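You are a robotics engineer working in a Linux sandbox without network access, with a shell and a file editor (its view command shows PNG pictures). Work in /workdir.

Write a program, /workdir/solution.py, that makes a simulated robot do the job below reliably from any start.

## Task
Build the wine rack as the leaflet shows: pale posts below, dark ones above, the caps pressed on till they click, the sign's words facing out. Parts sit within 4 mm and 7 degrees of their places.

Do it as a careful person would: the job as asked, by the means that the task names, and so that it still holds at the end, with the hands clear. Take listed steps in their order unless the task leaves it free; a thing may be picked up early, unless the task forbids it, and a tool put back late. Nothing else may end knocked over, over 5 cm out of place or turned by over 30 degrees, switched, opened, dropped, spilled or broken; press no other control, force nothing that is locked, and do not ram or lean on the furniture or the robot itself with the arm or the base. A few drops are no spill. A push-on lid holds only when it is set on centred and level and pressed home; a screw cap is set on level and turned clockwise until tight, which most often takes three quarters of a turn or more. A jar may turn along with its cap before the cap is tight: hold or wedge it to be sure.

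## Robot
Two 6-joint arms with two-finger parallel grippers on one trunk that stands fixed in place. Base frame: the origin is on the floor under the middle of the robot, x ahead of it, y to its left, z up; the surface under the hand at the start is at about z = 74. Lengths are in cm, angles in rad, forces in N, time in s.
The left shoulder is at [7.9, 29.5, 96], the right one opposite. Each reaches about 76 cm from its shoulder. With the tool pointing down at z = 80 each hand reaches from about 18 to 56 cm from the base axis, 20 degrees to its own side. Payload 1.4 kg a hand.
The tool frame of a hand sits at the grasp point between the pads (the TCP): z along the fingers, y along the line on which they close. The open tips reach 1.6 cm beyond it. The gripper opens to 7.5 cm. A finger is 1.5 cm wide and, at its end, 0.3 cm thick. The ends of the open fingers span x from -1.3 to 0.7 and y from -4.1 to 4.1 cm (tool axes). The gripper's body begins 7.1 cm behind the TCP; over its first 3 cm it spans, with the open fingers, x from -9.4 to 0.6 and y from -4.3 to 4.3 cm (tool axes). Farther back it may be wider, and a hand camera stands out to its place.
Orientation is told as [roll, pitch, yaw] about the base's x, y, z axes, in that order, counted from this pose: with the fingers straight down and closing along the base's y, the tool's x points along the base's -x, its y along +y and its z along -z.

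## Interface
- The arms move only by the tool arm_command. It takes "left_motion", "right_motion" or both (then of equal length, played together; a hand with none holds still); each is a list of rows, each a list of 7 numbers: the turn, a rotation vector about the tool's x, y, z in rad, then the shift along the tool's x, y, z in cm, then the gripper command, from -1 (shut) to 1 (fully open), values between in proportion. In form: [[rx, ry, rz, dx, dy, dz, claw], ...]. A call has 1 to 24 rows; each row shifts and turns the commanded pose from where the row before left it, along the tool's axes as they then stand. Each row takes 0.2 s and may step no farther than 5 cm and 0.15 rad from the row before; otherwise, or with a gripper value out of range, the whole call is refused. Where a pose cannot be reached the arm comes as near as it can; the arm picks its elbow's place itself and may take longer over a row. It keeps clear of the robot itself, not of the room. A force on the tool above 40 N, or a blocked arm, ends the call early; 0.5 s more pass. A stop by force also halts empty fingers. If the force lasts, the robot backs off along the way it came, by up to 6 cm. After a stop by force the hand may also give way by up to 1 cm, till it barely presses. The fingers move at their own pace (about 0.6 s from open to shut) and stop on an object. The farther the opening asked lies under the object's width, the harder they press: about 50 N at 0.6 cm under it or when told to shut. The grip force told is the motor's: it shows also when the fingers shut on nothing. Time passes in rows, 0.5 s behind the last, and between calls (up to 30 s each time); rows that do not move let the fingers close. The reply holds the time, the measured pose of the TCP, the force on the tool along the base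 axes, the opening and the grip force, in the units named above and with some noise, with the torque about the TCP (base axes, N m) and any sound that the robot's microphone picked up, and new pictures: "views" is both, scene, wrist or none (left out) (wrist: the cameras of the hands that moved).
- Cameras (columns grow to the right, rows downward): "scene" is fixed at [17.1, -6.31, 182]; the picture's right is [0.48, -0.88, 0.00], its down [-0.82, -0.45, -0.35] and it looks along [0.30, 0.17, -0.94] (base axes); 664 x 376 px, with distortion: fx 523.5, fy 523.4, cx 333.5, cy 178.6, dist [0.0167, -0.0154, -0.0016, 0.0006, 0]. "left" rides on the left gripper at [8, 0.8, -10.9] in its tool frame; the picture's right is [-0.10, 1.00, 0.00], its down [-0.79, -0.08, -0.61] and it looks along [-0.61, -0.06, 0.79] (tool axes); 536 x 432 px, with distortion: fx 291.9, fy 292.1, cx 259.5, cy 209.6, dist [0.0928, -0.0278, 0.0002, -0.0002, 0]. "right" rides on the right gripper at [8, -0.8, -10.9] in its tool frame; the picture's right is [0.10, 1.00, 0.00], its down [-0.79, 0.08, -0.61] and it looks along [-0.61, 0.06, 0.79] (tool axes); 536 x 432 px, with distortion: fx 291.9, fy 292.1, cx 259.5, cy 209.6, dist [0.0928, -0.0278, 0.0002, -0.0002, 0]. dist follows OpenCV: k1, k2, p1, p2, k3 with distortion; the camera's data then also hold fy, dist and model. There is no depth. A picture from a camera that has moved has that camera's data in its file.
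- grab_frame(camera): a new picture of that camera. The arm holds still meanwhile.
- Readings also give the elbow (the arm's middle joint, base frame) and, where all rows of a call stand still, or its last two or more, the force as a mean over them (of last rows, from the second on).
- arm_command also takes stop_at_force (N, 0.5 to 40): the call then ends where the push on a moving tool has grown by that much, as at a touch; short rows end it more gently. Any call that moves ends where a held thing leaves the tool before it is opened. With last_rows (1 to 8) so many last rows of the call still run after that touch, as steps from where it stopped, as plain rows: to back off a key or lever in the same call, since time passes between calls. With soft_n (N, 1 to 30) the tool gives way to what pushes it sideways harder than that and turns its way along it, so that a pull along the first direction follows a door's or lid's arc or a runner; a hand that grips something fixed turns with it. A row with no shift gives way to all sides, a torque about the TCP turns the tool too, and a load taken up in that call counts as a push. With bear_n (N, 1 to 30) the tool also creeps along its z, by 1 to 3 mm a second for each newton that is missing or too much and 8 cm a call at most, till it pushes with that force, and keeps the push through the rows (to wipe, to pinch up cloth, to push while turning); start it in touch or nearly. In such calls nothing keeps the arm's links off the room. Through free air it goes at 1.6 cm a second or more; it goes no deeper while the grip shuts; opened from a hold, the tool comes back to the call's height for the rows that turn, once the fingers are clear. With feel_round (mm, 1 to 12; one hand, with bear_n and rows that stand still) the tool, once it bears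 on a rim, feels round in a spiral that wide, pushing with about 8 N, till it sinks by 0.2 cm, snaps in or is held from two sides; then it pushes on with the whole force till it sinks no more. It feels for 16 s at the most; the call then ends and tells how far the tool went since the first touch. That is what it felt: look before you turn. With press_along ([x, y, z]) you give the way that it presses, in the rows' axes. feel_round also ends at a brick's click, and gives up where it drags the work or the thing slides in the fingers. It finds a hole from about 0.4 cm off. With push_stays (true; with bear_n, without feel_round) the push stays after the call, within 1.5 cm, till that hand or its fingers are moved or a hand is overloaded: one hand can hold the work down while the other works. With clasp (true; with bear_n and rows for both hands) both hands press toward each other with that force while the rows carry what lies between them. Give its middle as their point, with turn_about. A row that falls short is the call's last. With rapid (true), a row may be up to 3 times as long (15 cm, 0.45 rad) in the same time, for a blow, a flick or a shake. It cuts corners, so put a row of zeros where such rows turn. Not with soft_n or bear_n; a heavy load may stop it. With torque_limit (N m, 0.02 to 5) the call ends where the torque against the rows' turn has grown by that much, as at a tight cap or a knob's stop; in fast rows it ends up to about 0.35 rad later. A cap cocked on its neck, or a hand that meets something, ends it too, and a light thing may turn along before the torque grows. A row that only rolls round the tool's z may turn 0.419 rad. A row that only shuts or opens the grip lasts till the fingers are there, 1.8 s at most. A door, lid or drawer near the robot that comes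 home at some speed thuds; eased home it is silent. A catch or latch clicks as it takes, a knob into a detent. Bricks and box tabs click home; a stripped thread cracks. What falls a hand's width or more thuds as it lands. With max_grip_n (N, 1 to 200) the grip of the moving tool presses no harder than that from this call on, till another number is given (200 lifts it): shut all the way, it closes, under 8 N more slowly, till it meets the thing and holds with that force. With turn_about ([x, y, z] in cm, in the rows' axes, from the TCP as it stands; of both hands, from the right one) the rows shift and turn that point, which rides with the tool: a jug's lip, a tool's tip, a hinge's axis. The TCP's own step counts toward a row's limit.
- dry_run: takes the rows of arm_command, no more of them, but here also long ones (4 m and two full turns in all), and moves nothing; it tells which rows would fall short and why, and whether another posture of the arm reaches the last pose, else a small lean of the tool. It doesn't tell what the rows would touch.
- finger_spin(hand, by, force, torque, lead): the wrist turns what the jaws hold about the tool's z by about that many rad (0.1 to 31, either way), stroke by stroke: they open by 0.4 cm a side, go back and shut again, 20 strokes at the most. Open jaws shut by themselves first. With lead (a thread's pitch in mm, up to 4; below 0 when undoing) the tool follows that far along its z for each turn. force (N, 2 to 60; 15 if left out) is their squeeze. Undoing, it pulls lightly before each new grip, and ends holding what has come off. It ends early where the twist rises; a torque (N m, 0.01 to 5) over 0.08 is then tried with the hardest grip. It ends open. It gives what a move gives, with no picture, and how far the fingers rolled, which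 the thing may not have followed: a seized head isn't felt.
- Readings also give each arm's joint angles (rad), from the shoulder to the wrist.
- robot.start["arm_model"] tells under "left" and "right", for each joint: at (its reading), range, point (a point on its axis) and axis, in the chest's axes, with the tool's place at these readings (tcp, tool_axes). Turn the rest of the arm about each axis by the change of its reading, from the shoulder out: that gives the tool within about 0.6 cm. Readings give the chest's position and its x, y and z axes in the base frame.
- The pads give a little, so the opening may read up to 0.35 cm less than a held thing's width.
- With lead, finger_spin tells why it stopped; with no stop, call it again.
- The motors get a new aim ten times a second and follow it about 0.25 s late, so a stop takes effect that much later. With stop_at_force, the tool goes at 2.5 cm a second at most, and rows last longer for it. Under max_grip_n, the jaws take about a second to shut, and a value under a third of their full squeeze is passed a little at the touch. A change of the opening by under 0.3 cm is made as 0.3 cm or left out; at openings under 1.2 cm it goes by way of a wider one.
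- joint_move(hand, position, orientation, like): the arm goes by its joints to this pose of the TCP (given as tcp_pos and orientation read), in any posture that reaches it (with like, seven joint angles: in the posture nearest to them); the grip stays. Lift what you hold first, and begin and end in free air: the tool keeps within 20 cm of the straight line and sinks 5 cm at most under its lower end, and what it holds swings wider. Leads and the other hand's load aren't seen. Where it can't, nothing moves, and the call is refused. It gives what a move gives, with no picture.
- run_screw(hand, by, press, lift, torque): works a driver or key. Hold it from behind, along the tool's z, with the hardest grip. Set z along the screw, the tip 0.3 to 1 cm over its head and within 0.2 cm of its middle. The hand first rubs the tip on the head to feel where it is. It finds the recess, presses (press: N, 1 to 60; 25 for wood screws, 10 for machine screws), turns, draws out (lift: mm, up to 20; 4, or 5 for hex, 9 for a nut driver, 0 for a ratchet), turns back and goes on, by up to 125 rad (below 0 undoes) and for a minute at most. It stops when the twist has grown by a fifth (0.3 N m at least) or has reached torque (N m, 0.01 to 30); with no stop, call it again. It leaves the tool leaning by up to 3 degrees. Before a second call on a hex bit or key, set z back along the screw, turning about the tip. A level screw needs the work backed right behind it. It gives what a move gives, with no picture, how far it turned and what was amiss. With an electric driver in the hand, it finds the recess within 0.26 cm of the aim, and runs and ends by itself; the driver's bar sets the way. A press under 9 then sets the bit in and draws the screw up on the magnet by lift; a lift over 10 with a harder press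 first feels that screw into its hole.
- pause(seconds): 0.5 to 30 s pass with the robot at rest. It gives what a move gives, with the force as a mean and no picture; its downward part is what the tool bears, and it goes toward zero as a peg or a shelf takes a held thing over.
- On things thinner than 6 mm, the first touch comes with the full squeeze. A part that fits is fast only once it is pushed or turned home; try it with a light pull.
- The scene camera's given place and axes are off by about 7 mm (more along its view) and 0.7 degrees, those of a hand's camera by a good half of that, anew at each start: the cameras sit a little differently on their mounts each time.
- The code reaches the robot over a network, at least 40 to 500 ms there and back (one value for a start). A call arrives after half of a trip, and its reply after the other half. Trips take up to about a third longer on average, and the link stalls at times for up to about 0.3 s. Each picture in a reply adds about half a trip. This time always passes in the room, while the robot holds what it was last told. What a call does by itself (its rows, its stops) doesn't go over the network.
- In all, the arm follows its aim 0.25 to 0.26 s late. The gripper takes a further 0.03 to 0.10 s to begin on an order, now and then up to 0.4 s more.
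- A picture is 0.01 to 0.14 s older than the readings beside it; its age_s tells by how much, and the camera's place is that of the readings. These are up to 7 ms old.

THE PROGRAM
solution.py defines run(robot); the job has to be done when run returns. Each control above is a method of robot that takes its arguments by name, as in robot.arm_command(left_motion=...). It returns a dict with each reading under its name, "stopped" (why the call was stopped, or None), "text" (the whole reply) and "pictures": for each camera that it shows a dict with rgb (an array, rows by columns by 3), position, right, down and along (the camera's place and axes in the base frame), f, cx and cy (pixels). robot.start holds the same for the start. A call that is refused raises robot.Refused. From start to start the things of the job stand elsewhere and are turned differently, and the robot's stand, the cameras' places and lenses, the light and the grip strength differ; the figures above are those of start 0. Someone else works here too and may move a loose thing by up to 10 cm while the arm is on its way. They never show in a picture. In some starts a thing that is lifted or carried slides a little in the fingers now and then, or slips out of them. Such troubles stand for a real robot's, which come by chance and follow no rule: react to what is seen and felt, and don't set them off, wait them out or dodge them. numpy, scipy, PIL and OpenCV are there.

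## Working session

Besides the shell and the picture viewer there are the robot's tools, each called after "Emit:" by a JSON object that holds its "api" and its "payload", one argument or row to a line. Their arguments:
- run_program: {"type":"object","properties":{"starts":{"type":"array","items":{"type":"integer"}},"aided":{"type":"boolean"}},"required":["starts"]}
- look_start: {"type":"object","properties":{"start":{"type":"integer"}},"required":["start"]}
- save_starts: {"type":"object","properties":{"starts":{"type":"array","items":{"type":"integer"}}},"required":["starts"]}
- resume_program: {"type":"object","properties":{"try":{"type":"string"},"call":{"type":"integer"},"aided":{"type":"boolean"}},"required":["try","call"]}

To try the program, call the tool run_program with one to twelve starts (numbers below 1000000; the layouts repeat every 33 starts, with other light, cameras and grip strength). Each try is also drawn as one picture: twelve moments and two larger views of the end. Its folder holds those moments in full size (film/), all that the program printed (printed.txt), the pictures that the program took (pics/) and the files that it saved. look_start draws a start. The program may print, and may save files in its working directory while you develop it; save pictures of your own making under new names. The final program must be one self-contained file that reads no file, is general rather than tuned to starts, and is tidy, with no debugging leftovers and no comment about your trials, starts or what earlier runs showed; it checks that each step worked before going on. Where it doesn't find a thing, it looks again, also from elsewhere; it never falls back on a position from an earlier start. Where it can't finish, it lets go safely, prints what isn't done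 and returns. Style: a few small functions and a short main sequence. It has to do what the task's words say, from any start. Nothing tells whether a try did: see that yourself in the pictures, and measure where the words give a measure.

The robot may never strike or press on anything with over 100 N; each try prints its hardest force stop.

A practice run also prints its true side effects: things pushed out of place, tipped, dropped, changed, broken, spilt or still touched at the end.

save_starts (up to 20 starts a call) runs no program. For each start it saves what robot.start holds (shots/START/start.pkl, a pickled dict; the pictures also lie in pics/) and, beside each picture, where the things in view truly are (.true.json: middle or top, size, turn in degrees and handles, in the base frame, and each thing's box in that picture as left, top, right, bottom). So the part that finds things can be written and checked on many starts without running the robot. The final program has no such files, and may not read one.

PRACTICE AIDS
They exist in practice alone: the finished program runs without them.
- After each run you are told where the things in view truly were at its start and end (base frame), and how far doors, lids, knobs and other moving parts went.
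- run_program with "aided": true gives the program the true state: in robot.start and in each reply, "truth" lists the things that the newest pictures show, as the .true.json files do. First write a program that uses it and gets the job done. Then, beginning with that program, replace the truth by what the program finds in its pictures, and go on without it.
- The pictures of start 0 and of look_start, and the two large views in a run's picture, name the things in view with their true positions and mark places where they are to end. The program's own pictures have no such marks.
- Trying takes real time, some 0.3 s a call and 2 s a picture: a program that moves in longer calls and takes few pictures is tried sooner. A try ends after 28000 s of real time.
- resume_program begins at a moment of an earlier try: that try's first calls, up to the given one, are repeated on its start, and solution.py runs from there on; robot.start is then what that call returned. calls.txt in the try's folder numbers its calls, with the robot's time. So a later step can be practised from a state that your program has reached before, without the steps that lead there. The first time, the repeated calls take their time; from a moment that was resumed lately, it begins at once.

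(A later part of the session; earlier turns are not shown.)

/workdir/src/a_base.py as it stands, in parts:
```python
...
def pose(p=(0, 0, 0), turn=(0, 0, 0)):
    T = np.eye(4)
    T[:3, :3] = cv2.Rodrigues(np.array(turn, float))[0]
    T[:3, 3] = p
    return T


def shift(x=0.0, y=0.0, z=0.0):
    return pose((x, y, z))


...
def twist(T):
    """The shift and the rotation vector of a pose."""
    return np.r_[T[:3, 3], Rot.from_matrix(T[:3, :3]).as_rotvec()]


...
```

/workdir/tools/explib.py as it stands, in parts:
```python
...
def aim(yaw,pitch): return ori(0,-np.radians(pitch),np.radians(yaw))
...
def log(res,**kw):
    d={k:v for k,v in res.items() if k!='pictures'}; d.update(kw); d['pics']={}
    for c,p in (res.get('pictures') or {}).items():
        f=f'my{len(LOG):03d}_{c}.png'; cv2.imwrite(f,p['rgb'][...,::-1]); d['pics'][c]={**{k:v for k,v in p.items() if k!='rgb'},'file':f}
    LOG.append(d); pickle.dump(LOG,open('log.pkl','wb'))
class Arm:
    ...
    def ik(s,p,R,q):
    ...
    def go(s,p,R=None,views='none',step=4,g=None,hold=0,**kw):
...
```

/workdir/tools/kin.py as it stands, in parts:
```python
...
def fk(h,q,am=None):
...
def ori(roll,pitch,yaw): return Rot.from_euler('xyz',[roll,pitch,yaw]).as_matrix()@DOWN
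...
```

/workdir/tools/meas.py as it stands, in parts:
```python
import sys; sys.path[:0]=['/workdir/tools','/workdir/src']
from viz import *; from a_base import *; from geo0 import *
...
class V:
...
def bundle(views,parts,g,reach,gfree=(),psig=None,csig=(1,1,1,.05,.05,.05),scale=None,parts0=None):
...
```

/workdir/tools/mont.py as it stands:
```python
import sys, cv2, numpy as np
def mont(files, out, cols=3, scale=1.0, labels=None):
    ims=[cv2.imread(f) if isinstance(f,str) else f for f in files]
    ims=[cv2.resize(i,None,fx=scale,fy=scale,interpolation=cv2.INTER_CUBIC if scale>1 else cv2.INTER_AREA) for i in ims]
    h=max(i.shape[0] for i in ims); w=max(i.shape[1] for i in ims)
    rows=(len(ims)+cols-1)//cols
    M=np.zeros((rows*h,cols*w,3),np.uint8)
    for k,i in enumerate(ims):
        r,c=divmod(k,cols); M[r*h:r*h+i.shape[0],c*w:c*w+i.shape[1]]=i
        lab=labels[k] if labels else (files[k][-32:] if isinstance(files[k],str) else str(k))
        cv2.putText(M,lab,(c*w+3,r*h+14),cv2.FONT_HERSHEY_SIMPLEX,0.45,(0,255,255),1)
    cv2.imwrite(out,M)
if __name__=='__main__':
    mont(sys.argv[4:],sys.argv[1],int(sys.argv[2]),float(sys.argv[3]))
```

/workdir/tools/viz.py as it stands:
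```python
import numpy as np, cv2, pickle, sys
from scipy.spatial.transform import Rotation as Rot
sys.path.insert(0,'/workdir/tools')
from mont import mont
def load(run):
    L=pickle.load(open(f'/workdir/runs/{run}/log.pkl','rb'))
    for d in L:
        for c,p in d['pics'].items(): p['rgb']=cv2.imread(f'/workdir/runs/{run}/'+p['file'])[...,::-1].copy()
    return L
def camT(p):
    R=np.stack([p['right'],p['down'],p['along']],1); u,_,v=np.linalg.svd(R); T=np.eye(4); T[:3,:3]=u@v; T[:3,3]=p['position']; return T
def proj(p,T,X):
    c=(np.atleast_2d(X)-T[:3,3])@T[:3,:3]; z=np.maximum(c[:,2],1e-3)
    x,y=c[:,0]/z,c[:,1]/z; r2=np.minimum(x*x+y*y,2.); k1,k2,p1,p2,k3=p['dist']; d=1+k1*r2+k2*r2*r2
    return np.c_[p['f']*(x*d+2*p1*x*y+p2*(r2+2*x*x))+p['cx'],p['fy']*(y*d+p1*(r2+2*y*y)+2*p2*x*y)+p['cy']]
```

View /workdir/view/a.png

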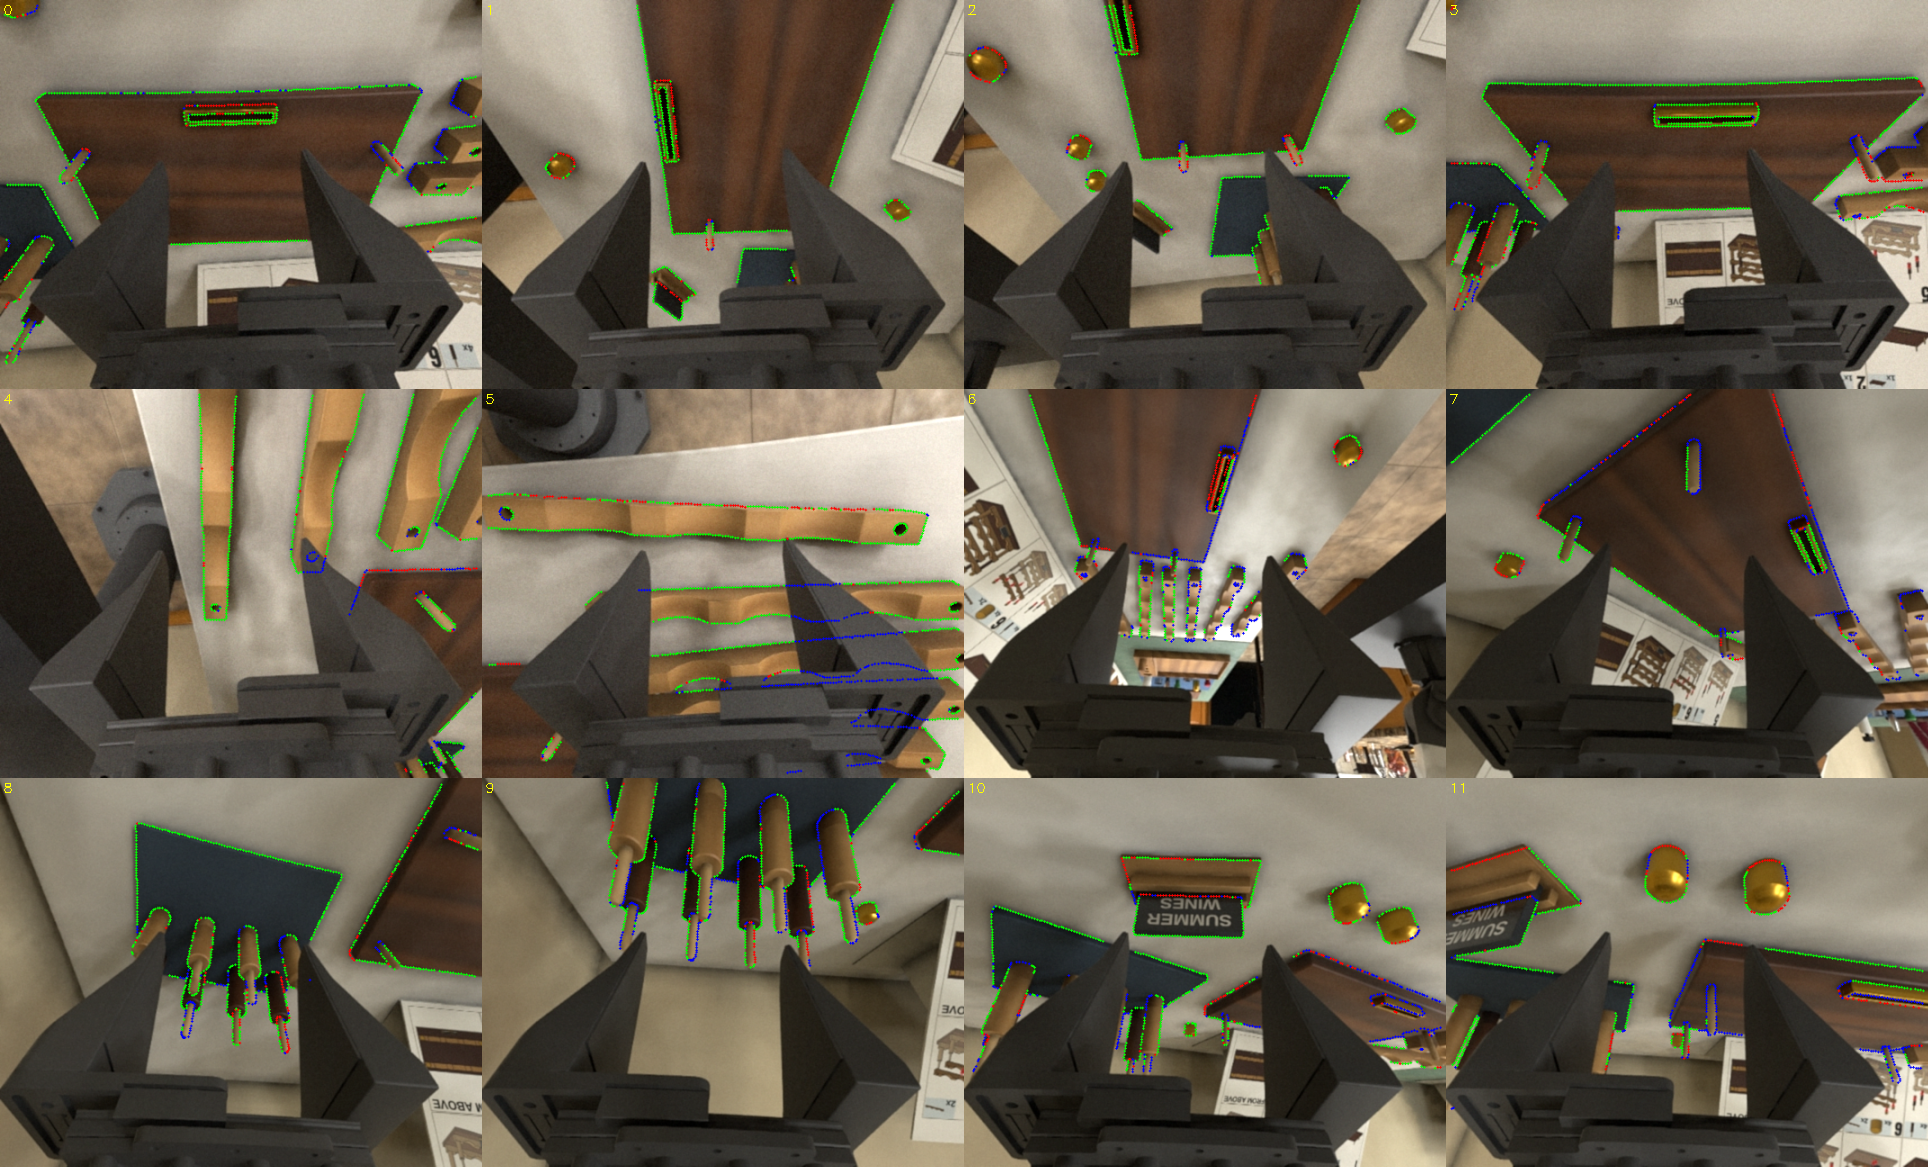

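```bash
cd /workdir/tools; cat > m3.py <<'E'
from meas import *
import kin
np.set_printoptions(precision=2,suppress=True,linewidth=190)
L=load('004_start0'); Ts,parts,g=pickle.load(open('/workdir/view/T2.pkl','rb'))
for d,T in zip(L[2:39],Ts):
    h=d['hand']; p=d['pics'][h]; H=np.eye(4); H[:3,:3]=kin.ori(*d[h+'_orientation']); H[:3,3]=d[h+'_tcp_pos']
    Mo=inv(H)@camT(p); Ht=T@inv(Mo); q=np.array(d[h+'_joint angles']); pp,RR,pts_,axs=kin.fk(h,q)
    e=twist(inv(H)@Ht); ew=np.r_[Ht[:3,3]-H[:3,3],Rot.from_matrix(Ht[:3,:3]@H[:3,:3].T).as_rotvec()]
    J=np.vstack([np.cross(axs,pp-pts_).T,axs.T])[:,[0,1,3,4,5,6]]
    print(h[0],q[[0,1,3,4,5,6]],'tool',e[:3],np.degrees(e[3:]).round(1),'w',ew[:3],np.degrees(ew[3:]).round(1),'lag',np.degrees(q-d['cmd_q'])[[0,1,3,4,5,6]].round(2))
print(Mo,pp-H[:3,3])
E
python3 m3.py
```

```text
l [0.48 0.46 1.21 1.47 1.57 0.47] tool [ 0.06 -0.38  0.08] [-0.4 -3.6 -0. ] w [-0.06 -0.38 -0.08] [ 0.4 -3.6  0. ] lag [-0.24 -0.34 -0.08  0.21  0.18 -0.41]
l [0.37 0.76 0.94 1.46 1.58 0.37] tool [ 0.17 -0.4   0.1 ] [-0.8 -3.4  0.1] w [-0.17 -0.4  -0.1 ] [ 0.8 -3.4 -0.2] lag [ 0.35 -0.42  0.4   0.46  0.29  0.4 ]
l [0.46 0.59 1.49 1.08 1.57 0.46] tool [ 0.01 -0.29  0.19] [-0.6 -3.5 -0. ] w [-0.02 -0.29 -0.19] [ 0.6 -3.5 -0. ] lag [ 0.21  1.12 -0.54 -0.03  0.18 -0.02]
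l [0.25 0.62 1.49 1.04 1.58 0.26] tool [ 0.03 -0.17  0.06] [-1.  -3.4  0.1] w [-0.03 -0.17 -0.06] [ 1.  -3.4 -0.2] lag [ 0.47 -0.51  0.55  0.11  0.41  0.81]
l [ 0.49  0.66  1.28  1.22  1.57 -1.07] tool [-0.42  0.09 -0.14] [-2.7  0.1 -0. ] w [ 0.09 -0.42  0.14] [ 0.1 -2.7 -0. ] lag [-0.33  0.37  0.23 -0.    0.01  0.28]
l [ 0.58  0.72  1.13  1.19  1.43 -0.98] tool [-0.52  0.05 -0.07] [-2.7  0.   0.6] w [ 0.05 -0.5   0.16] [ 0.  -2.8 -0.1] lag [-0.41 -1.32  1.33  0.01  0.17 -0.6 ]
l [ 0.52  0.39  1.37  1.1   1.13 -0.99] tool [-0.64 -0.35  0.12] [-2.6  0.2  1.2] w [-0.35 -0.62  0.21] [ 0.2 -2.9  0.2] lag [ 0.08  0.37 -0.23  0.22  0.39 -0.12]
l [ 0.41  0.5   1.42  0.9   1.44 -0.37] tool [-0.32 -0.36 -0.22] [-1.9 -1.9  0.9] w [-0.1  -0.41  0.32] [ 0.1 -2.8 -0.2] lag [ 0.12 -0.56  0.28  0.57 -0.52 -0.71]
l [0.34 0.5  1.46 1.19 1.58 1.11] tool [ 0.48  0.5  -0.5 ] [ 2.4 -2.5  1.2] w [-0.7   0.02  0.5 ] [ 0.  -3.4 -1.2] lag [ 0.27  0.69 -0.2  -0.52  0.41 -0.56]
l [0.27 0.39 1.61 1.15 1.57 1.57] tool [ 0.25  0.07 -0.17] [ 2.6 -2.   0.4] w [-0.14 -0.22  0.17] [ 1.2 -3.  -0.4] lag [ 0.19  0.73 -0.2   0.01  0.18 -0.5 ]
l [0.61 0.35 1.98 0.53 1.76 0.59] tool [ 0.11 -0.45 -0.25] [-0.1 -3.4 -0.5] w [-0.18 -0.45  0.2 ] [-0.  -3.4  0.5] lag [-0.11  0.44 -0.79  0.74 -0.34  0.63]
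l [0.2  0.22 2.17 0.42 1.65 0.2 ] tool [-0.04 -0.03 -0.44] [-0.8 -3.1  0.3] w [-0.11 -0.04  0.43] [ 0.9 -3.1 -0. ] lag [ 0.53  0.72 -0.6   0.42  0.68  1.01]
l [0.15 0.63 1.59 1.08 1.55 0.16] tool [-0.12 -0.14  0.25] [-1.4 -3.6  0.2] w [ 0.08 -0.14 -0.27] [ 1.4 -3.6 -0.4] lag [ 0.18 -1.03  0.65 -0.31  0.31  0.42]
l [0.61 0.34 1.76 1.05 1.56 0.61] tool [ 0.22 -0.57  0.26] [-0.1 -3.6  0.1] w [-0.23 -0.57 -0.25] [ 0.  -3.6 -0.1] lag [ 0.02  0.95 -0.29  0.06 -0.68 -0.27]
l [0.4  0.31 1.5  0.65 1.61 0.05] tool [-0.16 -0.59 -0.75] [-1.2 -2.7  0.2] w [-0.53 -0.44  0.69] [ 0.1 -2.9  0.6] lag [ 0.14 -0.5   0.99  0.37  0.47  0.65]
l [0.47 0.46 1.21 1.47 1.58 0.48] tool [ 0.04 -0.34  0.07] [-0.5 -3.6 -0. ] w [-0.04 -0.34 -0.08] [ 0.5 -3.6  0. ] lag [-0.41 -0.51  0.04 -0.07  0.58 -0.36]
l [-0.33  0.12  1.81  1.21  1.58 -0.33] tool [ 0.11  0.41 -0.15] [-2.1 -2.4  0.1] w [-0.11  0.41  0.15] [ 2.1 -2.3 -0.1] lag [ 0.31 -0.12 -0.42  0.23  0.69  0.59]
l [-0.07 -0.06  2.48  0.73  1.57 -1.63] tool [ 0.07 -0.08 -0.35] [-2.5  1.2 -0.2] w [-0.08  0.07  0.35] [ 1.2 -2.4  0.2] lag [ 0.16  0.52 -0.24  0.15 -0.11  0.95]
l [ 0.28  0.03  2.49  0.63  1.56 -1.29] tool [-0.33  0.04 -0.26] [-2.7  1.1 -0. ] w [ 0.04 -0.32  0.26] [ 1.1 -2.7  0. ] lag [-0.69  0.1   0.22  0.28 -0.4  -0.65]
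l [0.08 0.21 2.33 0.61 1.57 0.07] tool [-0.12  0.02  0.03] [-1.5 -2.9  0.2] w [ 0.12  0.02 -0.03] [ 1.5 -2.9 -0.2] lag [ 0.36 -0.09  0.23  0.18 -0.11 -0.33]
l [-0.47  0.07  2.51  0.26  1.43 -0.44] tool [ 0.05  0.41 -0.44] [-1.9 -2.   0.4] w [-0.2   0.41  0.4 ] [ 1.9 -2.   0.3] lag [ 0.27  0.78 -0.07 -0.44  0.68  0.63]
l [-0.33  0.5   1.89  1.08  1.67 -0.31] tool [-0.11  0.42  0.32] [-2.  -2.8 -0.3] w [-0.01  0.42 -0.34] [ 2.  -2.8 -0.4] lag [-0.02 -0.62  0.54 -0.2  -0.62  0.11]
l [-0.48  0.21  1.62  1.33  1.58 -0.47] tool [ 0.12  0.53 -0.09] [-2.2 -2.2  0.2] w [-0.12  0.53  0.1 ] [ 2.2 -2.2 -0.3] lag [ 0.56  1.41 -0.05 -0.47  0.29  0.84]
r [ 0.69  0.84  0.93  1.36  1.57 -0.87] tool [0.41 0.04 0.26] [-0.1  0.1  0.8] w [-0.05 -0.41 -0.26] [-0.1  0.1 -0.8] lag [-0.36 -0.75  0.15  0.17 -0.1   0.2 ]
r [ 0.73  0.86  0.73  1.31  1.32 -0.82] tool [ 0.45  0.27 -0.01] [0.1 0.9 0.8] w [-0.26 -0.43 -0.15] [-0.9  0.2 -0.8] lag [-0.32 -0.03 -0.94  0.88  0.23 -0.74]
r [ 0.63  0.7   1.38  0.73  1.51 -0.16] tool [0.48 0.06 0.52] [0.3 0.8 0.5] w [-0.24 -0.15 -0.65] [-0.6  0.5 -0.5] lag [ 0.01  1.03 -0.11 -0.09 -0.39 -0.74]
r [0.68 0.75 1.33 1.05 1.57 0.67] tool [-0.11 -0.27  0.4 ] [ 0.6 -0.2  0.8] w [ 0.12 -0.26 -0.4 ] [-0.6 -0.2 -0.9] lag [-0.23 -0.38 -0.72  0.39  0.13 -0.76]
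r [0.19 0.74 1.04 1.35 1.58 0.19] tool [ 0.04 -0.2   0.36] [-0.1 -0.1  1. ] w [-0.04 -0.2  -0.36] [ 0.1 -0.1 -1. ] lag [ 0.67 -0.07 -0.03 -0.27  0.41  0.9 ]
r [0.19 0.5  1.53 0.78 1.63 0.19] tool [ 0.23 -0.16  0.37] [-0.   0.5  1. ] w [-0.09 -0.15 -0.43] [ 0.4  0.5 -0.9] lag [-0.07  1.15 -0.98  0.48 -0.58  0.35]
r [0.14 0.48 1.56 0.6  1.64 0.13] tool [0.3  0.02 0.36] [-0.1  0.6  0.7] w [-0.08  0.02 -0.46] [ 0.4  0.6 -0.6] lag [-0.03  1.43 -1.13  0.65 -0.2   0.25]
r [0.21 0.46 1.9  0.29 1.67 0.17] tool [ 0.28 -0.18  0.37] [0.  0.7 0.8] w [-0.06 -0.18 -0.45] [ 0.3  0.7 -0.7] lag [-0.24  1.46 -1.18  0.72 -0.59 -0.56]
r [0.2  0.45 1.49 0.85 1.64 0.17] tool [0.2  0.04 0.29] [-0.1  0.2  0.6] w [-0.09  0.04 -0.34] [ 0.3  0.2 -0.5] lag [ 0.1  -0.57 -0.24 -0.08  0.39 -0.51]
r [0.41 0.4  1.93 0.82 1.58 0.07] tool [ 0.2  -0.16  0.31] [0.1 0.4 0.9] w [-0.13 -0.22 -0.31] [-0.2  0.3 -0.9] lag [-0.13  0.71 -0.33  0.04  0.41  0.33]
r [0.43 0.07 2.46 0.19 1.6  0.07] tool [ 0.28 -0.19  0.37] [0.1 0.5 0.8] w [-0.03 -0.21 -0.45] [ 0.1  0.5 -0.7] lag [-0.42  0.44 -0.89  1.14 -0.58 -0.55]
r [ 0.54  0.31  2.05  0.78  1.56 -1.19] tool [0.35 0.16 0.2 ] [-0.3  0.1  1. ] w [-0.1  -0.37 -0.21] [-0.1  0.3 -1. ] lag [-0.24 -0.46  0.6  -0.46 -0.39  0.63]
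r [0.65 0.62 1.7  0.83 1.57 0.64] tool [-0.   -0.32  0.41] [0.6 0.1 0.8] w [ 0.   -0.32 -0.41] [-0.6  0.1 -0.8] lag [-0.26 -0.59  0.28  0.39 -0.22 -0.61]
r [0.81 0.4  2.13 0.31 1.88 0.75] tool [ 0.15 -0.43  0.63] [1.  0.6 0.3] w [ 0.12 -0.44 -0.64] [-0.8  0.6 -0.7] lag [ 0.03  0.96 -0.47  0.32 -0.29 -0.25]
[[  0.1   -0.79  -0.61   7.97]
 [  1.     0.08   0.06  -0.74]
 [  0.    -0.61   0.79 -10.94]
 [  0.     0.     0.     1.  ]] [-0.05 -0.01 -0.04]
```

```bash
cd /workdir/tools; cat > m4.py <<'E'
from meas import *
import kin
from scipy.optimize import least_squares
np.set_printoptions(precision=2,suppress=True,linewidth=190)
L=load('004_start0'); Ts,parts,g=pickle.load(open('/workdir/view/T2.pkl','rb'))
views=[V(list(d['pics'].values())[0]) for d in L[2:39]]
for v,T in zip(views,Ts): v.T=T
bundle(views,parts,g,2)
def FK(h,q):
    p,R,pts,axs=kin.fk(h,q); T=np.eye(4); T[:3,:3]=R; T[:3,3]=p; return T,pts,axs
for h in ['left','right']:
    D=[(d,v) for d,v in zip(L[2:39],views) if d['hand']==h]
    for name,on in [('offs+mount',[1,1,0,0,0]),('+base',[1,1,1,0,0]),('+sag',[1,1,0,1,0]),('+sag+lash',[1,1,0,1,1]),('all',[1,1,1,1,1])]:
        sig=np.r_[[.05*on[0]]*6,[.4*on[1]]*3,[.007*on[1]]*3,[1*on[2]]*3,[.03*on[2]]*3,[.03*on[3]]*3,[.003*on[4]]*6]
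        def res(z,raw=False):
            x=z*sig; out=[]
            for d,v in D:
                H=np.eye(4); H[:3,:3]=kin.ori(*d[h+'_orientation']); H[:3,3]=d[h+'_tcp_pos']; Mo=inv(H)@v.T0
                q=np.array(d[h+'_joint angles']); T0,pts,axs=FK(h,q); dq=np.zeros(7); idx=[0,1,3,4,5,6]
                tau=lambda i:sum(m*np.cross(c-pts[i],[0,0,-1])@axs[i] for k,m,c in [(1,1.5,(pts[1]+pts[3])/2),(3,1,(pts[3]+pts[4])/2),(4,.8,pts[5]),(4,.7,(pts[6]*2+T0[:3,3])/3)] if k>=i)/100
                dq[idx]=x[:6]+x[21:27]*np.clip((d['cmd_q']-q)[idx]/.004,-1,1); dq[[1,3,4]]+=x[18:21]*[tau(1),tau(3)*2,tau(4)*5]
                Tt=shift(6,0,96)@pose(x[12:15],x[15:18])@shift(-6,0,-96)@FK(h,q+dq)[0]@inv(T0)@H@Mo@pose(x[6:9],x[9:12])
                e=twist(inv(Tt@inv(Mo))@v.T@inv(Mo))
                out.append(e if raw else e/np.r_[[np.hypot(.03,np.linalg.norm(v.sd[:3]))]*3,[np.hypot(.001,np.linalg.norm(v.sd[3:]))]*3])
            return np.array(out) if raw else np.r_[np.concatenate(out),z]
        z=least_squares(res,np.zeros(27),loss='soft_l1').x; e=res(z,True); x=z*sig
        print(h,name,'rms',np.sqrt((e[:,:3]**2).mean(0)),np.degrees(np.sqrt((e[:,3:]**2).mean(0))),'med',np.median(abs(e[:,:3]),0),np.degrees(np.median(abs(e[:,3:]),0)))
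        print('    offs',np.degrees(x[:6]),'mount',x[6:9],np.degrees(x[9:12]),'base',x[12:15],np.degrees(x[15:18]),'sag',np.degrees(x[18:21]),'lash',np.degrees(x[21:]))
E
time python3 m4.py
```

```text
left offs+mount rms [0.17 0.27 0.25] [0.33 0.34 0.31] med [0.09 0.11 0.21] [0.12 0.14 0.14]
    offs [ 1.22 -1.73  2.36 -2.91  1.77  1.06] mount [ 0.11 -0.16 -0.11] [-0.62 -0.   -0.01] base [0. 0. 0.] [0. 0. 0.] sag [0. 0. 0.] lash [0. 0. 0. 0. 0. 0.]
left +base rms [0.09 0.15 0.14] [0.22 0.26 0.27] med [0.05 0.08 0.04] [0.09 0.12 0.12]
    offs [ 1.09  0.65  0.01 -2.43  1.41  0.31] mount [ 0.1   0.19 -0.21] [-0.41 -0.06 -0.08] base [-0.77 -0.15 -0.36] [ 0.19 -0.83  0.63] sag [0. 0. 0.] lash [0. 0. 0. 0. 0. 0.]
left +sag rms [0.16 0.27 0.19] [0.37 0.32 0.31] med [0.06 0.12 0.13] [0.12 0.15 0.14]
    offs [ 1.26 -2.93  2.94 -2.79  1.89  1.08] mount [ 0.12 -0.24 -0.01] [-0.68 -0.08 -0.1 ] base [-0. -0. -0.] [ 0. -0. -0.] sag [ 1.25 -0.72  1.3 ] lash [0. 0. 0. 0. 0. 0.]
left +sag+lash rms [0.16 0.26 0.19] [0.37 0.33 0.31] med [0.06 0.11 0.12] [0.13 0.12 0.14]
    offs [ 1.25 -3.18  3.2  -2.72  1.93  1.06] mount [ 0.1  -0.27  0.03] [-0.67 -0.12 -0.13] base [-0. -0. -0.] [ 0. -0. -0.] sag [ 1.48 -1.02  1.29] lash [ 0.01  0.01  0.07 -0.05 -0.04 -0.02]
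left all rms [0.06 0.15 0.13] [0.2  0.25 0.22] med [0.04 0.06 0.03] [0.08 0.06 0.09]
    offs [ 1.07  0.43  0.1  -2.4   1.46  0.29] mount [ 0.09  0.04 -0.05] [-0.43 -0.08 -0.09] base [-0.81 -0.15 -0.17] [ 0.12 -0.8   0.66] sag [ 0.29 -0.31  0.92] lash [-0.15 -0.01  0.01 -0.04 -0.09 -0.08]
right offs+mount rms [0.08 0.14 0.14] [0.29 0.3  0.17] med [0.05 0.06 0.05] [0.28 0.24 0.09]
    offs [-0.26  0.28 -0.02  0.41  0.09  0.55] mount [-0.01 -0.2   0.18] [-0.22  0.01  0.02] base [0. 0. 0.] [0. 0. 0.] sag [0. 0. 0.] lash [0. 0. 0. 0. 0. 0.]
right +base rms [0.04 0.11 0.13] [0.09 0.29 0.13] med [0.03 0.05 0.04] [0.05 0.28 0.09]
    offs [-0.26  1.04  0.06  0.57 -0.34  0.68] mount [ 0.07 -0.05 -0.  ] [-0.1  -0.11 -0.09] base [ 0.14 -0.14 -0.32] [ 0.23 -1.15  0.11] sag [0. 0. 0.] lash [0. 0. 0. 0. 0. 0.]
right +sag rms [0.08 0.13 0.13] [0.3  0.22 0.17] med [0.05 0.07 0.04] [0.26 0.16 0.12]
    offs [-0.24 -0.2   0.77  0.6   0.15  0.58] mount [-0.01 -0.38  0.35] [-0.32  0.04  0.05] base [-0.  0. -0.] [ 0. -0. -0.] sag [ 0.36 -1.13  1.52] lash [0. 0. 0. 0. 0. 0.]
right +sag+lash rms [0.07 0.11 0.12] [0.3  0.15 0.14] med [0.04 0.08 0.06] [0.28 0.1  0.07]
    offs [-0.17 -0.69  1.12  0.56  0.27  0.59] mount [ 0.   -0.36  0.41] [-0.28  0.15  0.12] base [-0. -0.  0.] [ 0.  0. -0.] sag [ 0.72 -1.34  1.28] lash [-0.12 -0.11 -0.   -0.08 -0.07 -0.09]
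right all rms [0.04 0.09 0.13] [0.1  0.16 0.12] med [0.02 0.03 0.04] [0.04 0.07 0.1 ]
    offs [-0.18  0.71  0.37  0.5  -0.31  0.71] mount [ 0.05 -0.22  0.19] [-0.17 -0.03 -0.02] base [ 0.08 -0.14 -0.18] [ 0.13 -1.19  0.06] sag [ 0.39 -0.5   1.  ] lash [-0.07 -0.14 -0.05 -0.01 -0.06 -0.04]
real	1m15.794s
user	1m15.634s
sys	0m1.238s
```

```bash
cd /workdir
cat tools/explib.py > solution.py; cat >> solution.py <<'E'
def both(robot,L,R,d,n):
    res=robot.arm_command(left_motion=[[0,0,0,*map(float,L.R.T@d/n),L.g]]*n,right_motion=[[0,0,0,*map(float,R.R.T@d/n),R.g]]*n,views='scene')
    L.p=L.p+d;R.p=R.p+d;L.last=R.last=res; log(res,hand='both')
    print('both',res['stopped'],L.pose()[0]-L.p,R.pose()[0]-R.p,res['left_wrist_force'],res['right_wrist_force'],[t['centre'] for t in res['truth'] if 'base' in t['name']])
def shot(robot,c,A):
    r=robot.grab_frame(camera=c); log({**A.last,'pictures':r['pictures'],'truth':r['truth']},hand=c); return r
def run(robot):
    L=Arm(robot,'left');R=Arm(robot,'right'); log(robot.start)
    # gripper shape
    R.go([33,-14,99],aim(80,60)); 
    L.go([36,8,93],aim(0,0)); shot(robot,'right',L)
    L.go([36,8,93],aim(-90,0),'wrist'); shot(robot,'right',L)
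    L.go([36,8,93],aim(-90,0),'wrist',g=-.41,hold=4); shot(robot,'right',L)
    L.go([36,8,93],aim(0,0),'wrist',g=-.84,hold=4); shot(robot,'right',L)
    L.go([36,8,93],aim(0,0),'wrist',g=0,hold=4)
    L.go([36,8,93],aim(0,0),'wrist',g=-1,hold=4)
    L.go([36,14,93],aim(45,0),g=1); shot(robot,'right',L)
    R.go([33,-20,96],aim(0,10))
    # fine motion
    L.go([42,10,92],aim(-60,20)); L.go([42,10,89],aim(-60,20))
    p=L.p.copy()
    for ax in range(3):
        for d in [1]*4+[-1]*10+[1]*6:
            p=p+np.eye(3)[ax]*d*.15; L.go(p)
    # drag the base
    L.go([44.7,25.2,86],aim(0,0),g=0); R.go([42.3,-2.75,86],aim(35,10),g=0)
    L.go([44.7,25.5,78.6],views='wrist'); R.go([42.3,-2.6,79],views='wrist')
    L.go(L.p,g=-1,hold=4); R.go(R.p,g=-1,hold=4)
    for i in range(4): both(robot,L,R,np.array([-1.7,0,0]),4)
    L.go(L.p,g=0,hold=3); R.go(R.p,g=0,hold=3)
    L.go(L.p+[0,0,8]); R.go(R.p+[0,0,8])
    # rolled pinch of the far rail
    Rr=Rot.from_euler('y',-30,degrees=True).as_matrix()@aim(-84,0)
    L.go([50,46,88],Rr,'wrist',g=.2); L.go([58.8-3,46.4,76+5.2],Rr,'wrist'); L.go([58.8,46.2,76],Rr,'both')
    L.go(L.p,g=-1,hold=6,max_grip_n=10,views='both'); print([t for t in L.last['truth'] if 'rail' in t['name']][-1])
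    L.go(L.p+[0,0,5],views='both',step=1); print([t for t in L.last['truth'] if 'rail' in t['name']][-1])
    L.go(L.p,g=-1,hold=6,max_grip_n=200,views='both'); print([t for t in L.last['truth'] if 'rail' in t['name']][-1])
    L.go([45,46,84],aim(-84,0),views='both',step=1); print([t for t in L.last['truth'] if 'rail' in t['name']])
E
```

```text
(no output)
```

Emit:
{"api": "run_program", "payload": {
  "starts": [0],
  "aided": true
}}

```text
start 0: the program ran to its end; ended at 160 s after 97 calls; force stops 0; side effects: none; picture: runs/005_start0/film.png
truly, at the start (base frame, cm): rack base middle [48.2, 10.8, 77.0], turned -95.0 degrees; scalloped rail middle [26.6, 40.7, 75.4], turned -97.0 degrees; scalloped rail middle [34.3, 45.6, 75.4], turned -93.0 degrees; scalloped rail middle [40.6, 47.0, 75.4], turned -88.0 degrees; scalloped rail middle [45.8, 47.5, 75.4], turned -90.0 degrees; scalloped rail middle [51.1, 46.1, 75.4], turned -95.0 degrees; scalloped rail middle [58.8, 46.4, 75.4], turned -84.0 degrees; dark post middle [61.2, -15.2, 80.6], turned -98.0 degrees; dark post middle [60.5, -20.4, 80.6], turned -98.0 degrees; dark post middle [59.7, -25.5, 80.6], turned -98.0 degrees; dark post middle [59.0, -30.7, 80.6], turned -98.0 degrees; pale post middle [55.3, -14.3, 80.6], turned -98.0 degrees; pale post middle [54.5, -19.5, 80.6], turned -98.0 degrees; pale post middle [53.8, -24.6, 80.6], turned -98.0 degrees; pale post middle [53.0, -29.8, 80.6], turned -98.0 degrees; slate sign middle [34.2, -18.1, 76.5], turned -65.0 degrees
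truly, at the end (base frame, cm): rack base middle [44.2, 10.6, 77.0], turned -99.0 degrees; scalloped rail middle [26.6, 40.7, 75.4], turned -97.0 degrees; scalloped rail middle [34.3, 45.6, 75.4], turned -93.0 degrees; scalloped rail middle [40.6, 47.0, 75.4], turned -88.0 degrees; scalloped rail middle [45.8, 47.5, 75.4], turned -90.0 degrees; scalloped rail middle [51.1, 46.1, 75.4], turned -95.0 degrees; scalloped rail middle [60.8, 46.9, 75.4], turned -83.0 degrees; dark post middle [61.2, -15.2, 80.6], turned -98.0 degrees; dark post middle [60.5, -20.4, 80.6], turned -98.0 degrees; dark post middle [59.7, -25.5, 80.6], turned -98.0 degrees; dark post middle [59.0, -30.7, 80.6], turned -98.0 degrees; pale post middle [55.3, -14.3, 80.6], turned -98.0 degrees; pale post middle [54.5, -19.5, 80.6], turned -98.0 degrees; pale post middle [53.8, -24.6, 80.6], turned -98.0 degrees; pale post middle [53.0, -29.8, 80.6], turned -98.0 degrees; slate sign middle [34.2, -18.1, 76.5], turned -65.0 degrees
10.5, 77.0]]
both None [ 3.53 -0.29  0.81] [1.88 0.59 0.58] [8.0, -0.6, 4.0] [3.5, 1.4, 1.9] [[45.7, 10.6, 77.0]]
both None [ 3.74 -0.28  0.81] [2.01 0.68 0.58] [5.1, 0.1, 4.6] [4.1, -0.4, 1.9] [[44.2, 10.7, 77.0]]
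87 left cmd [37.9 25.5 78.6] err [ 0.68 -0.01  0.39] [-0.2 -1.7  0.3] None [0.3, 0.5, -0.2] 3.74
88 right cmd [35.5 -2.6 79. ] err [0.59 0.1  0.2 ] [ 0.3 -0.9 -0.2] None [0.6, 0.0, -0.1] 3.74
89 left cmd [37.9 25.5 86.6] err [-0.36  0.24 -0.5 ] [-0.   0.4  0.4] None [2.0, -0.9, -1.0] 3.74
90 right cmd [35.5 -2.6 87. ] err [-0.04 -0.23 -0.82] [-0.9  0.3 -0.1] None [-0.4, -0.9, -0.9] 3.74
91 left cmd [50. 46. 88.] err [-0.2  -0.19  0.14] [0.3 0.2 0.6] None [-2.3, -0.4, 0.1] 4.44
92 left cmd [55.8 46.4 81.2] err [-0.31  0.06  0.11] [0.  0.1 0.1] None [-3.5, 0.6, 0.5] 4.44
93 left cmd [58.8 46.2 76. ] err [-0.36  0.11  0.19] [-0.3  0.2 -0.2] None [-2.8, -0.2, 1.4] 4.44
94 left cmd [58.8 46.2 76. ] err [0.29 0.27 0.56] [ 0.3 -0.9 -0.1] None [-0.9, 0.9, 1.2] 0.0
{'name': 'scalloped rail', 'centre': [60.8, 46.9, 75.4], 'size': [31.2, 2.2, 2.8], 'yaw': -83.0, 'tilt': 0, 'foot_top_z': [74.0, 76.8]}
95 left cmd [58.8 46.2 81. ] err [-0.29  0.09 -1.09] [-0.3  1.  -0.1] None [-0.7, 0.6, -0.6] 0.0
{'name': 'scalloped rail', 'centre': [60.8, 46.9, 75.4], 'size': [31.2, 2.2, 2.8], 'yaw': -83.0, 'tilt': 0, 'foot_top_z': [74.0, 76.8]}
96 left cmd [58.8 46.2 81. ] err [-0.27  0.09 -1.06] [-0.3  1.  -0.1] None [0.1, 0.1, -1.4] 0.0
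{'name': 'scalloped rail', 'centre': [60.8, 46.9, 75.4], 'size': [31.2, 2.2, 2.8], 'yaw': -83.0, 'tilt': 0, 'foot_top_z': [74.0, 76.8]}
97 left cmd [45. 46. 84.] err [ 0.03 -0.42 -0.55] [-0.7  0.5  0.1] None [1.1, -0.2, -0.3] 0.0
[{'name': 'scalloped rail', 'centre': [26.6, 40.7, 75.4], 'size': [31.2, 2.2, 2.8], 'yaw': -97.0, 'tilt': 0, 'foot_top_z': [74.0, 76.8]}, {'name': 'scalloped rail', 'centre': [34.3, 45.6, 75.4], 'size': [31.2, 2.2, 2.8], 'yaw': -93.0, 'tilt': 0, 'foot_top_z': [74.0, 76.8]}, {'name': 'scalloped rail', 'centre': [40.6, 47.0, 75.4], 'size': [31.2, 2.2, 2.8], 'yaw': -88.0, 'tilt': 0, 'foot_top_z': [74.0, 76.8]}, {'name': 'scalloped rail', 'centre': [45.8, 47.5, 75.4], 'size': [31.2, 2.2, 2.8], 'yaw': -90.0, 'tilt': 0, 'foot_top_z': [74.0, 76.8]}, {'name': 'scalloped rail', 'centre': [51.1, 46.1, 75.4], 'size': [31.2, 2.2, 2.8], 'yaw': -95.0, 'tilt': 0, 'foot_top_z': [74.0, 76.8]}, {'name': 'scalloped rail', 'centre': [60.8, 46.9, 75.4], 'size': [31.2, 2.2, 2.8], 'yaw': -83.0, 'tilt': 0, 'foot_top_z': [74.0, 76.8]}]
```

```bash
cd /workdir; cut -c1-170 runs/005_start0/printed.txt | tail -26;  python3 tools/mont.py view/a.png 4 .9 $(ls runs/005_start0/my0*png | tail -n +4 | head -12)
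```

```text
76 left cmd [42. 10. 89.] err [-0.02  0.01 -0.18] [ 0.3 -0.3  0.2] None [-1.1, 0.0, 0.5] 7.49
77 left cmd [44.7 25.2 86. ] err [-0.16 -0.23  0.29] [-0.5 -0.6 -0.6] None [0.3, 0.1, -0.7] 3.81
78 right cmd [42.3  -2.75 86.  ] err [ 0.13 -0.3   0.22] [ 0.  -0.6 -1.1] None [-4.7, -2.8, -0.9] 3.81
79 left cmd [44.7 25.5 78.6] err [ 0.37 -0.31  0.93] [-0.5 -1.  -0.2] None [-0.3, -0.4, 1.9] 3.81
80 right cmd [42.3 -2.6 79. ] err [0.43 0.13 0.54] [ 0.3 -0.9 -0.7] None [0.7, 0.0, 2.2] 3.81
81 left cmd [44.7 25.5 78.6] err [ 0.35 -0.21  0.91] [-0.2 -1.  -0.1] None [-0.9, 1.7, 1.4] 0.77
82 right cmd [42.3 -2.6 79. ] err [0.29 0.32 0.55] [ 0.5 -0.7 -0.6] None [-0.1, -0.8, 1.8] 0.77
both None [ 1.93 -0.29  0.9 ] [1.87 0.39 0.59] [4.8, -0.4, 5.1] [5.0, 0.9, 2.8] [[48.2, 10.7, 77.0]]
both None [ 3.33 -0.47  0.82] [1.99 0.43 0.58] [5.8, -1.1, 4.8] [5.3, -0.4, 2.6] [[47.3, 10.5, 77.0]]
both None [ 3.53 -0.29  0.81] [1.88 0.59 0.58] [8.0, -0.6, 4.0] [3.5, 1.4, 1.9] [[45.7, 10.6, 77.0]]
both None [ 3.74 -0.28  0.81] [2.01 0.68 0.58] [5.1, 0.1, 4.6] [4.1, -0.4, 1.9] [[44.2, 10.7, 77.0]]
87 left cmd [37.9 25.5 78.6] err [ 0.68 -0.01  0.39] [-0.2 -1.7  0.3] None [0.3, 0.5, -0.2] 3.74
88 right cmd [35.5 -2.6 79. ] err [0.59 0.1  0.2 ] [ 0.3 -0.9 -0.2] None [0.6, 0.0, -0.1] 3.74
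89 left cmd [37.9 25.5 86.6] err [-0.36  0.24 -0.5 ] [-0.   0.4  0.4] None [2.0, -0.9, -1.0] 3.74
90 right cmd [35.5 -2.6 87. ] err [-0.04 -0.23 -0.82] [-0.9  0.3 -0.1] None [-0.4, -0.9, -0.9] 3.74
91 left cmd [50. 46. 88.] err [-0.2  -0.19  0.14] [0.3 0.2 0.6] None [-2.3, -0.4, 0.1] 4.44
92 left cmd [55.8 46.4 81.2] err [-0.31  0.06  0.11] [0.  0.1 0.1] None [-3.5, 0.6, 0.5] 4.44
93 left cmd [58.8 46.2 76. ] err [-0.36  0.11  0.19] [-0.3  0.2 -0.2] None [-2.8, -0.2, 1.4] 4.44
94 left cmd [58.8 46.2 76. ] err [0.29 0.27 0.56] [ 0.3 -0.9 -0.1] None [-0.9, 0.9, 1.2] 0.0
{'name': 'scalloped rail', 'centre': [60.8, 46.9, 75.4], 'size': [31.2, 2.2, 2.8], 'yaw': -83.0, 'tilt': 0, 'foot_top_z': [74.0, 76.8]}
95 left cmd [58.8 46.2 81. ] err [-0.29  0.09 -1.09] [-0.3  1.  -0.1] None [-0.7, 0.6, -0.6] 0.0
{'name': 'scalloped rail', 'centre': [60.8, 46.9, 75.4], 'size': [31.2, 2.2, 2.8], 'yaw': -83.0, 'tilt': 0, 'foot_top_z': [74.0, 76.8]}
96 left cmd [58.8 46.2 81. ] err [-0.27  0.09 -1.06] [-0.3  1.  -0.1] None [0.1, 0.1, -1.4] 0.0
{'name': 'scalloped rail', 'centre': [60.8, 46.9, 75.4], 'size': [31.2, 2.2, 2.8], 'yaw': -83.0, 'tilt': 0, 'foot_top_z': [74.0, 76.8]}
97 left cmd [45. 46. 84.] err [ 0.03 -0.42 -0.55] [-0.7  0.5  0.1] None [1.1, -0.2, -0.3] 0.0
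[{'name': 'scalloped rail', 'centre': [26.6, 40.7, 75.4], 'size': [31.2, 2.2, 2.8], 'yaw': -97.0, 'tilt': 0, 'foot_top_z': [74.0, 76.8]}, {'name': 'scalloped rail', 'cent
```

View /workdir/view/a.png

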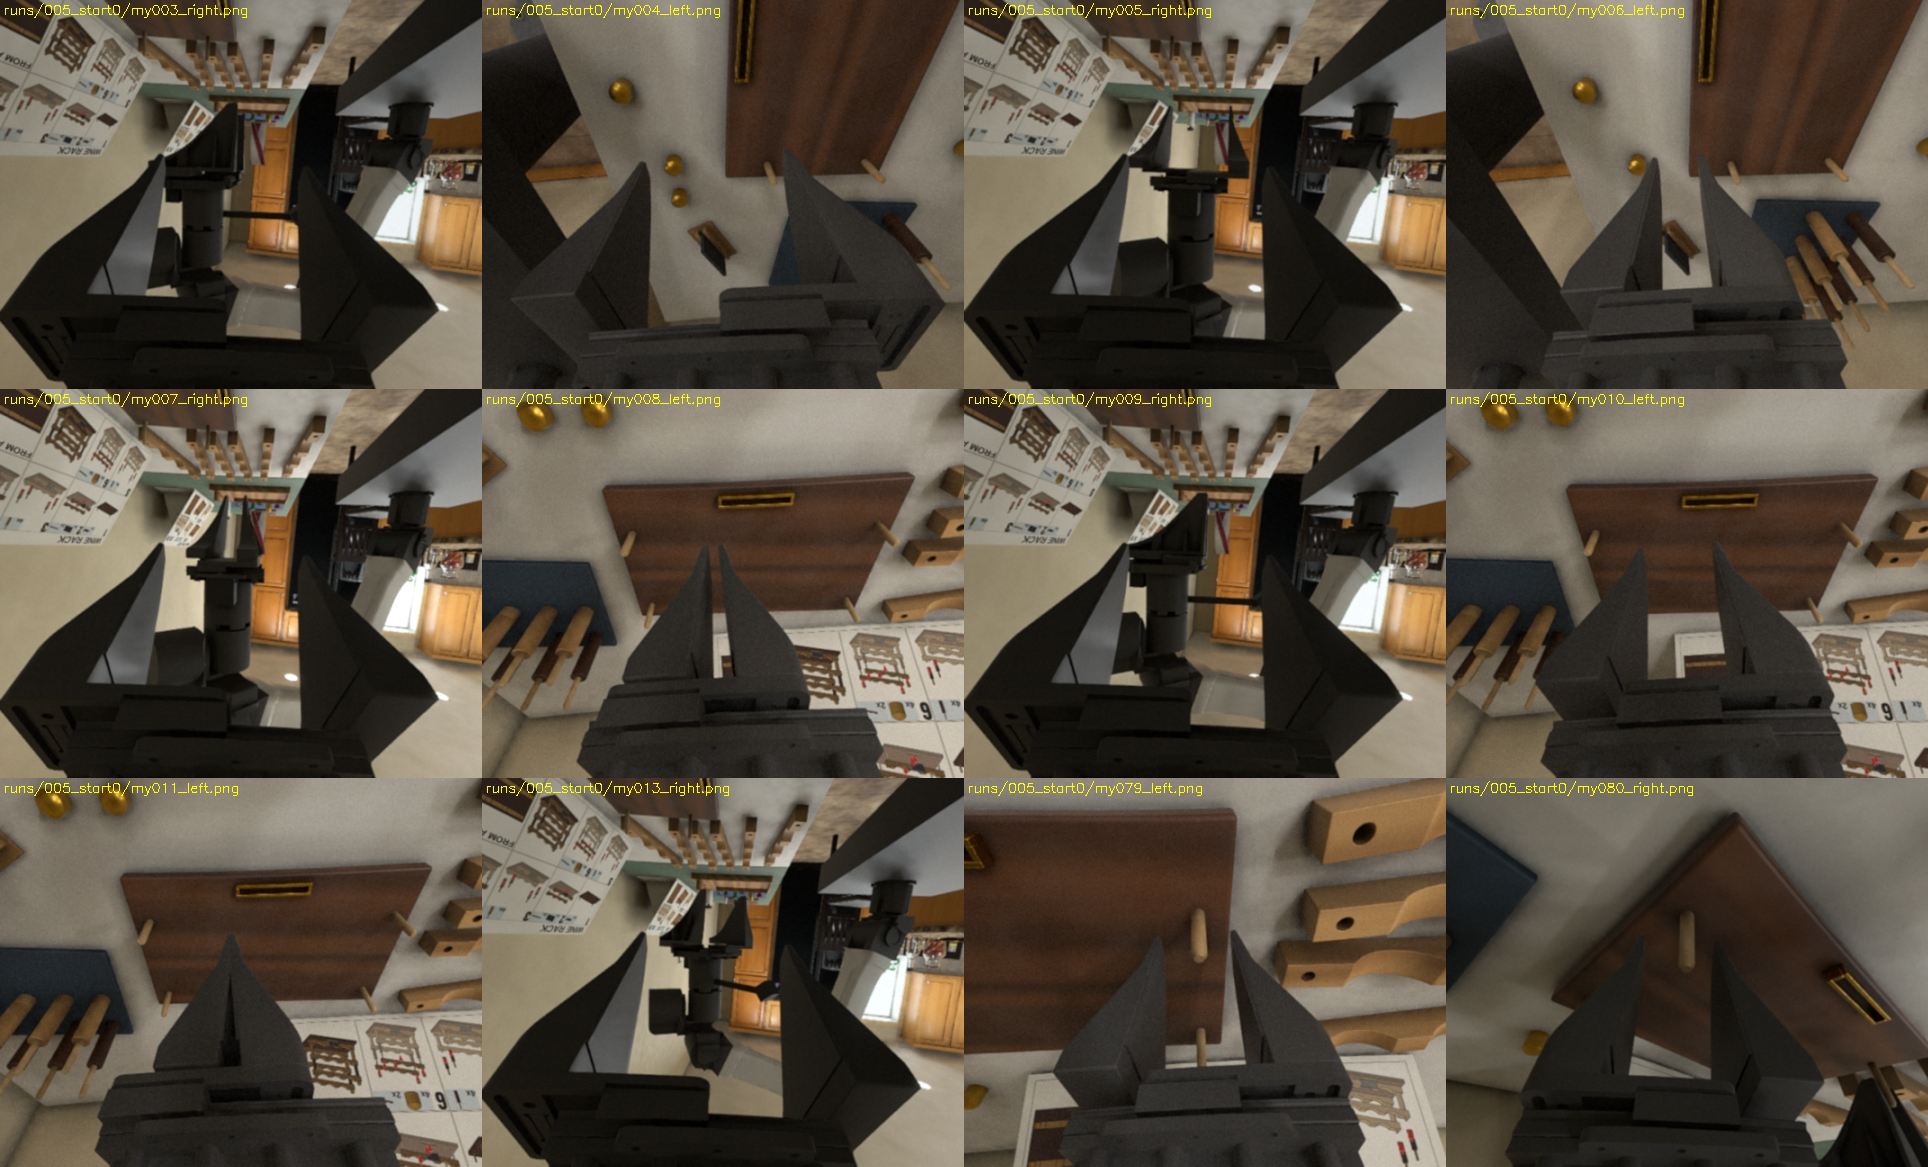

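```bash
cd /workdir; cat > tools/fr.py <<'E'
import sys; sys.path[:0]=['/workdir/tools','/workdir/src']
from viz import *; import kin
import matplotlib; matplotlib.use('Agg'); import matplotlib.pyplot as plt
L=pickle.load(open('/workdir/runs/005_start0/log.pkl','rb'))
Q=[];C=[]
for d in L[15:77]:
    q,e=kin.ik('left',np.array(d['left_tcp_pos']),kin.ori(*d['left_orientation']),d['left_joint angles']); Q.append(q); C.append(d['cmd_q'])
Q=np.degrees(Q);C=np.degrees(C)
fig,ax=plt.subplots(6,1,figsize=(14,12))
for a,j in zip(ax,[0,1,3,4,5,6]): a.plot(C[1:,j],'.-');a.plot(Q[1:,j],'.-');a.grid()
plt.tight_layout();plt.savefig('/workdir/view/b.png',dpi=70)
E
python3 tools/fr.py 2>&1 | tail -3; python3 - <<'E'
import sys; sys.path[:0]=['/workdir/tools']
from viz import *
r='/workdir/runs/005_start0/'
c=lambda f,x,y:cv2.resize(np.clip((cv2.imread(r+f)[y:y+144,x:x+178]/255.)**.5*255,0,255).astype(np.uint8),None,fx=3,fy=3,interpolation=cv2.INTER_CUBIC)
mont([r+'my091_left.png',r+'my092_left.png',r+'my093_left.png',r+'my094_left.png',c('my003_right.png',165,105),c('my005_right.png',165,105),c('my007_right.png',165,105),c('my013_right.png',165,125)],'/workdir/view/a.png',4,.9)
E
```

```text
    import matplotlib; matplotlib.use('Agg'); import matplotlib.pyplot as plt
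    ^^^^^^^^^^^^^^^^^
ModuleNotFoundError: No module named 'matplotlib'
```

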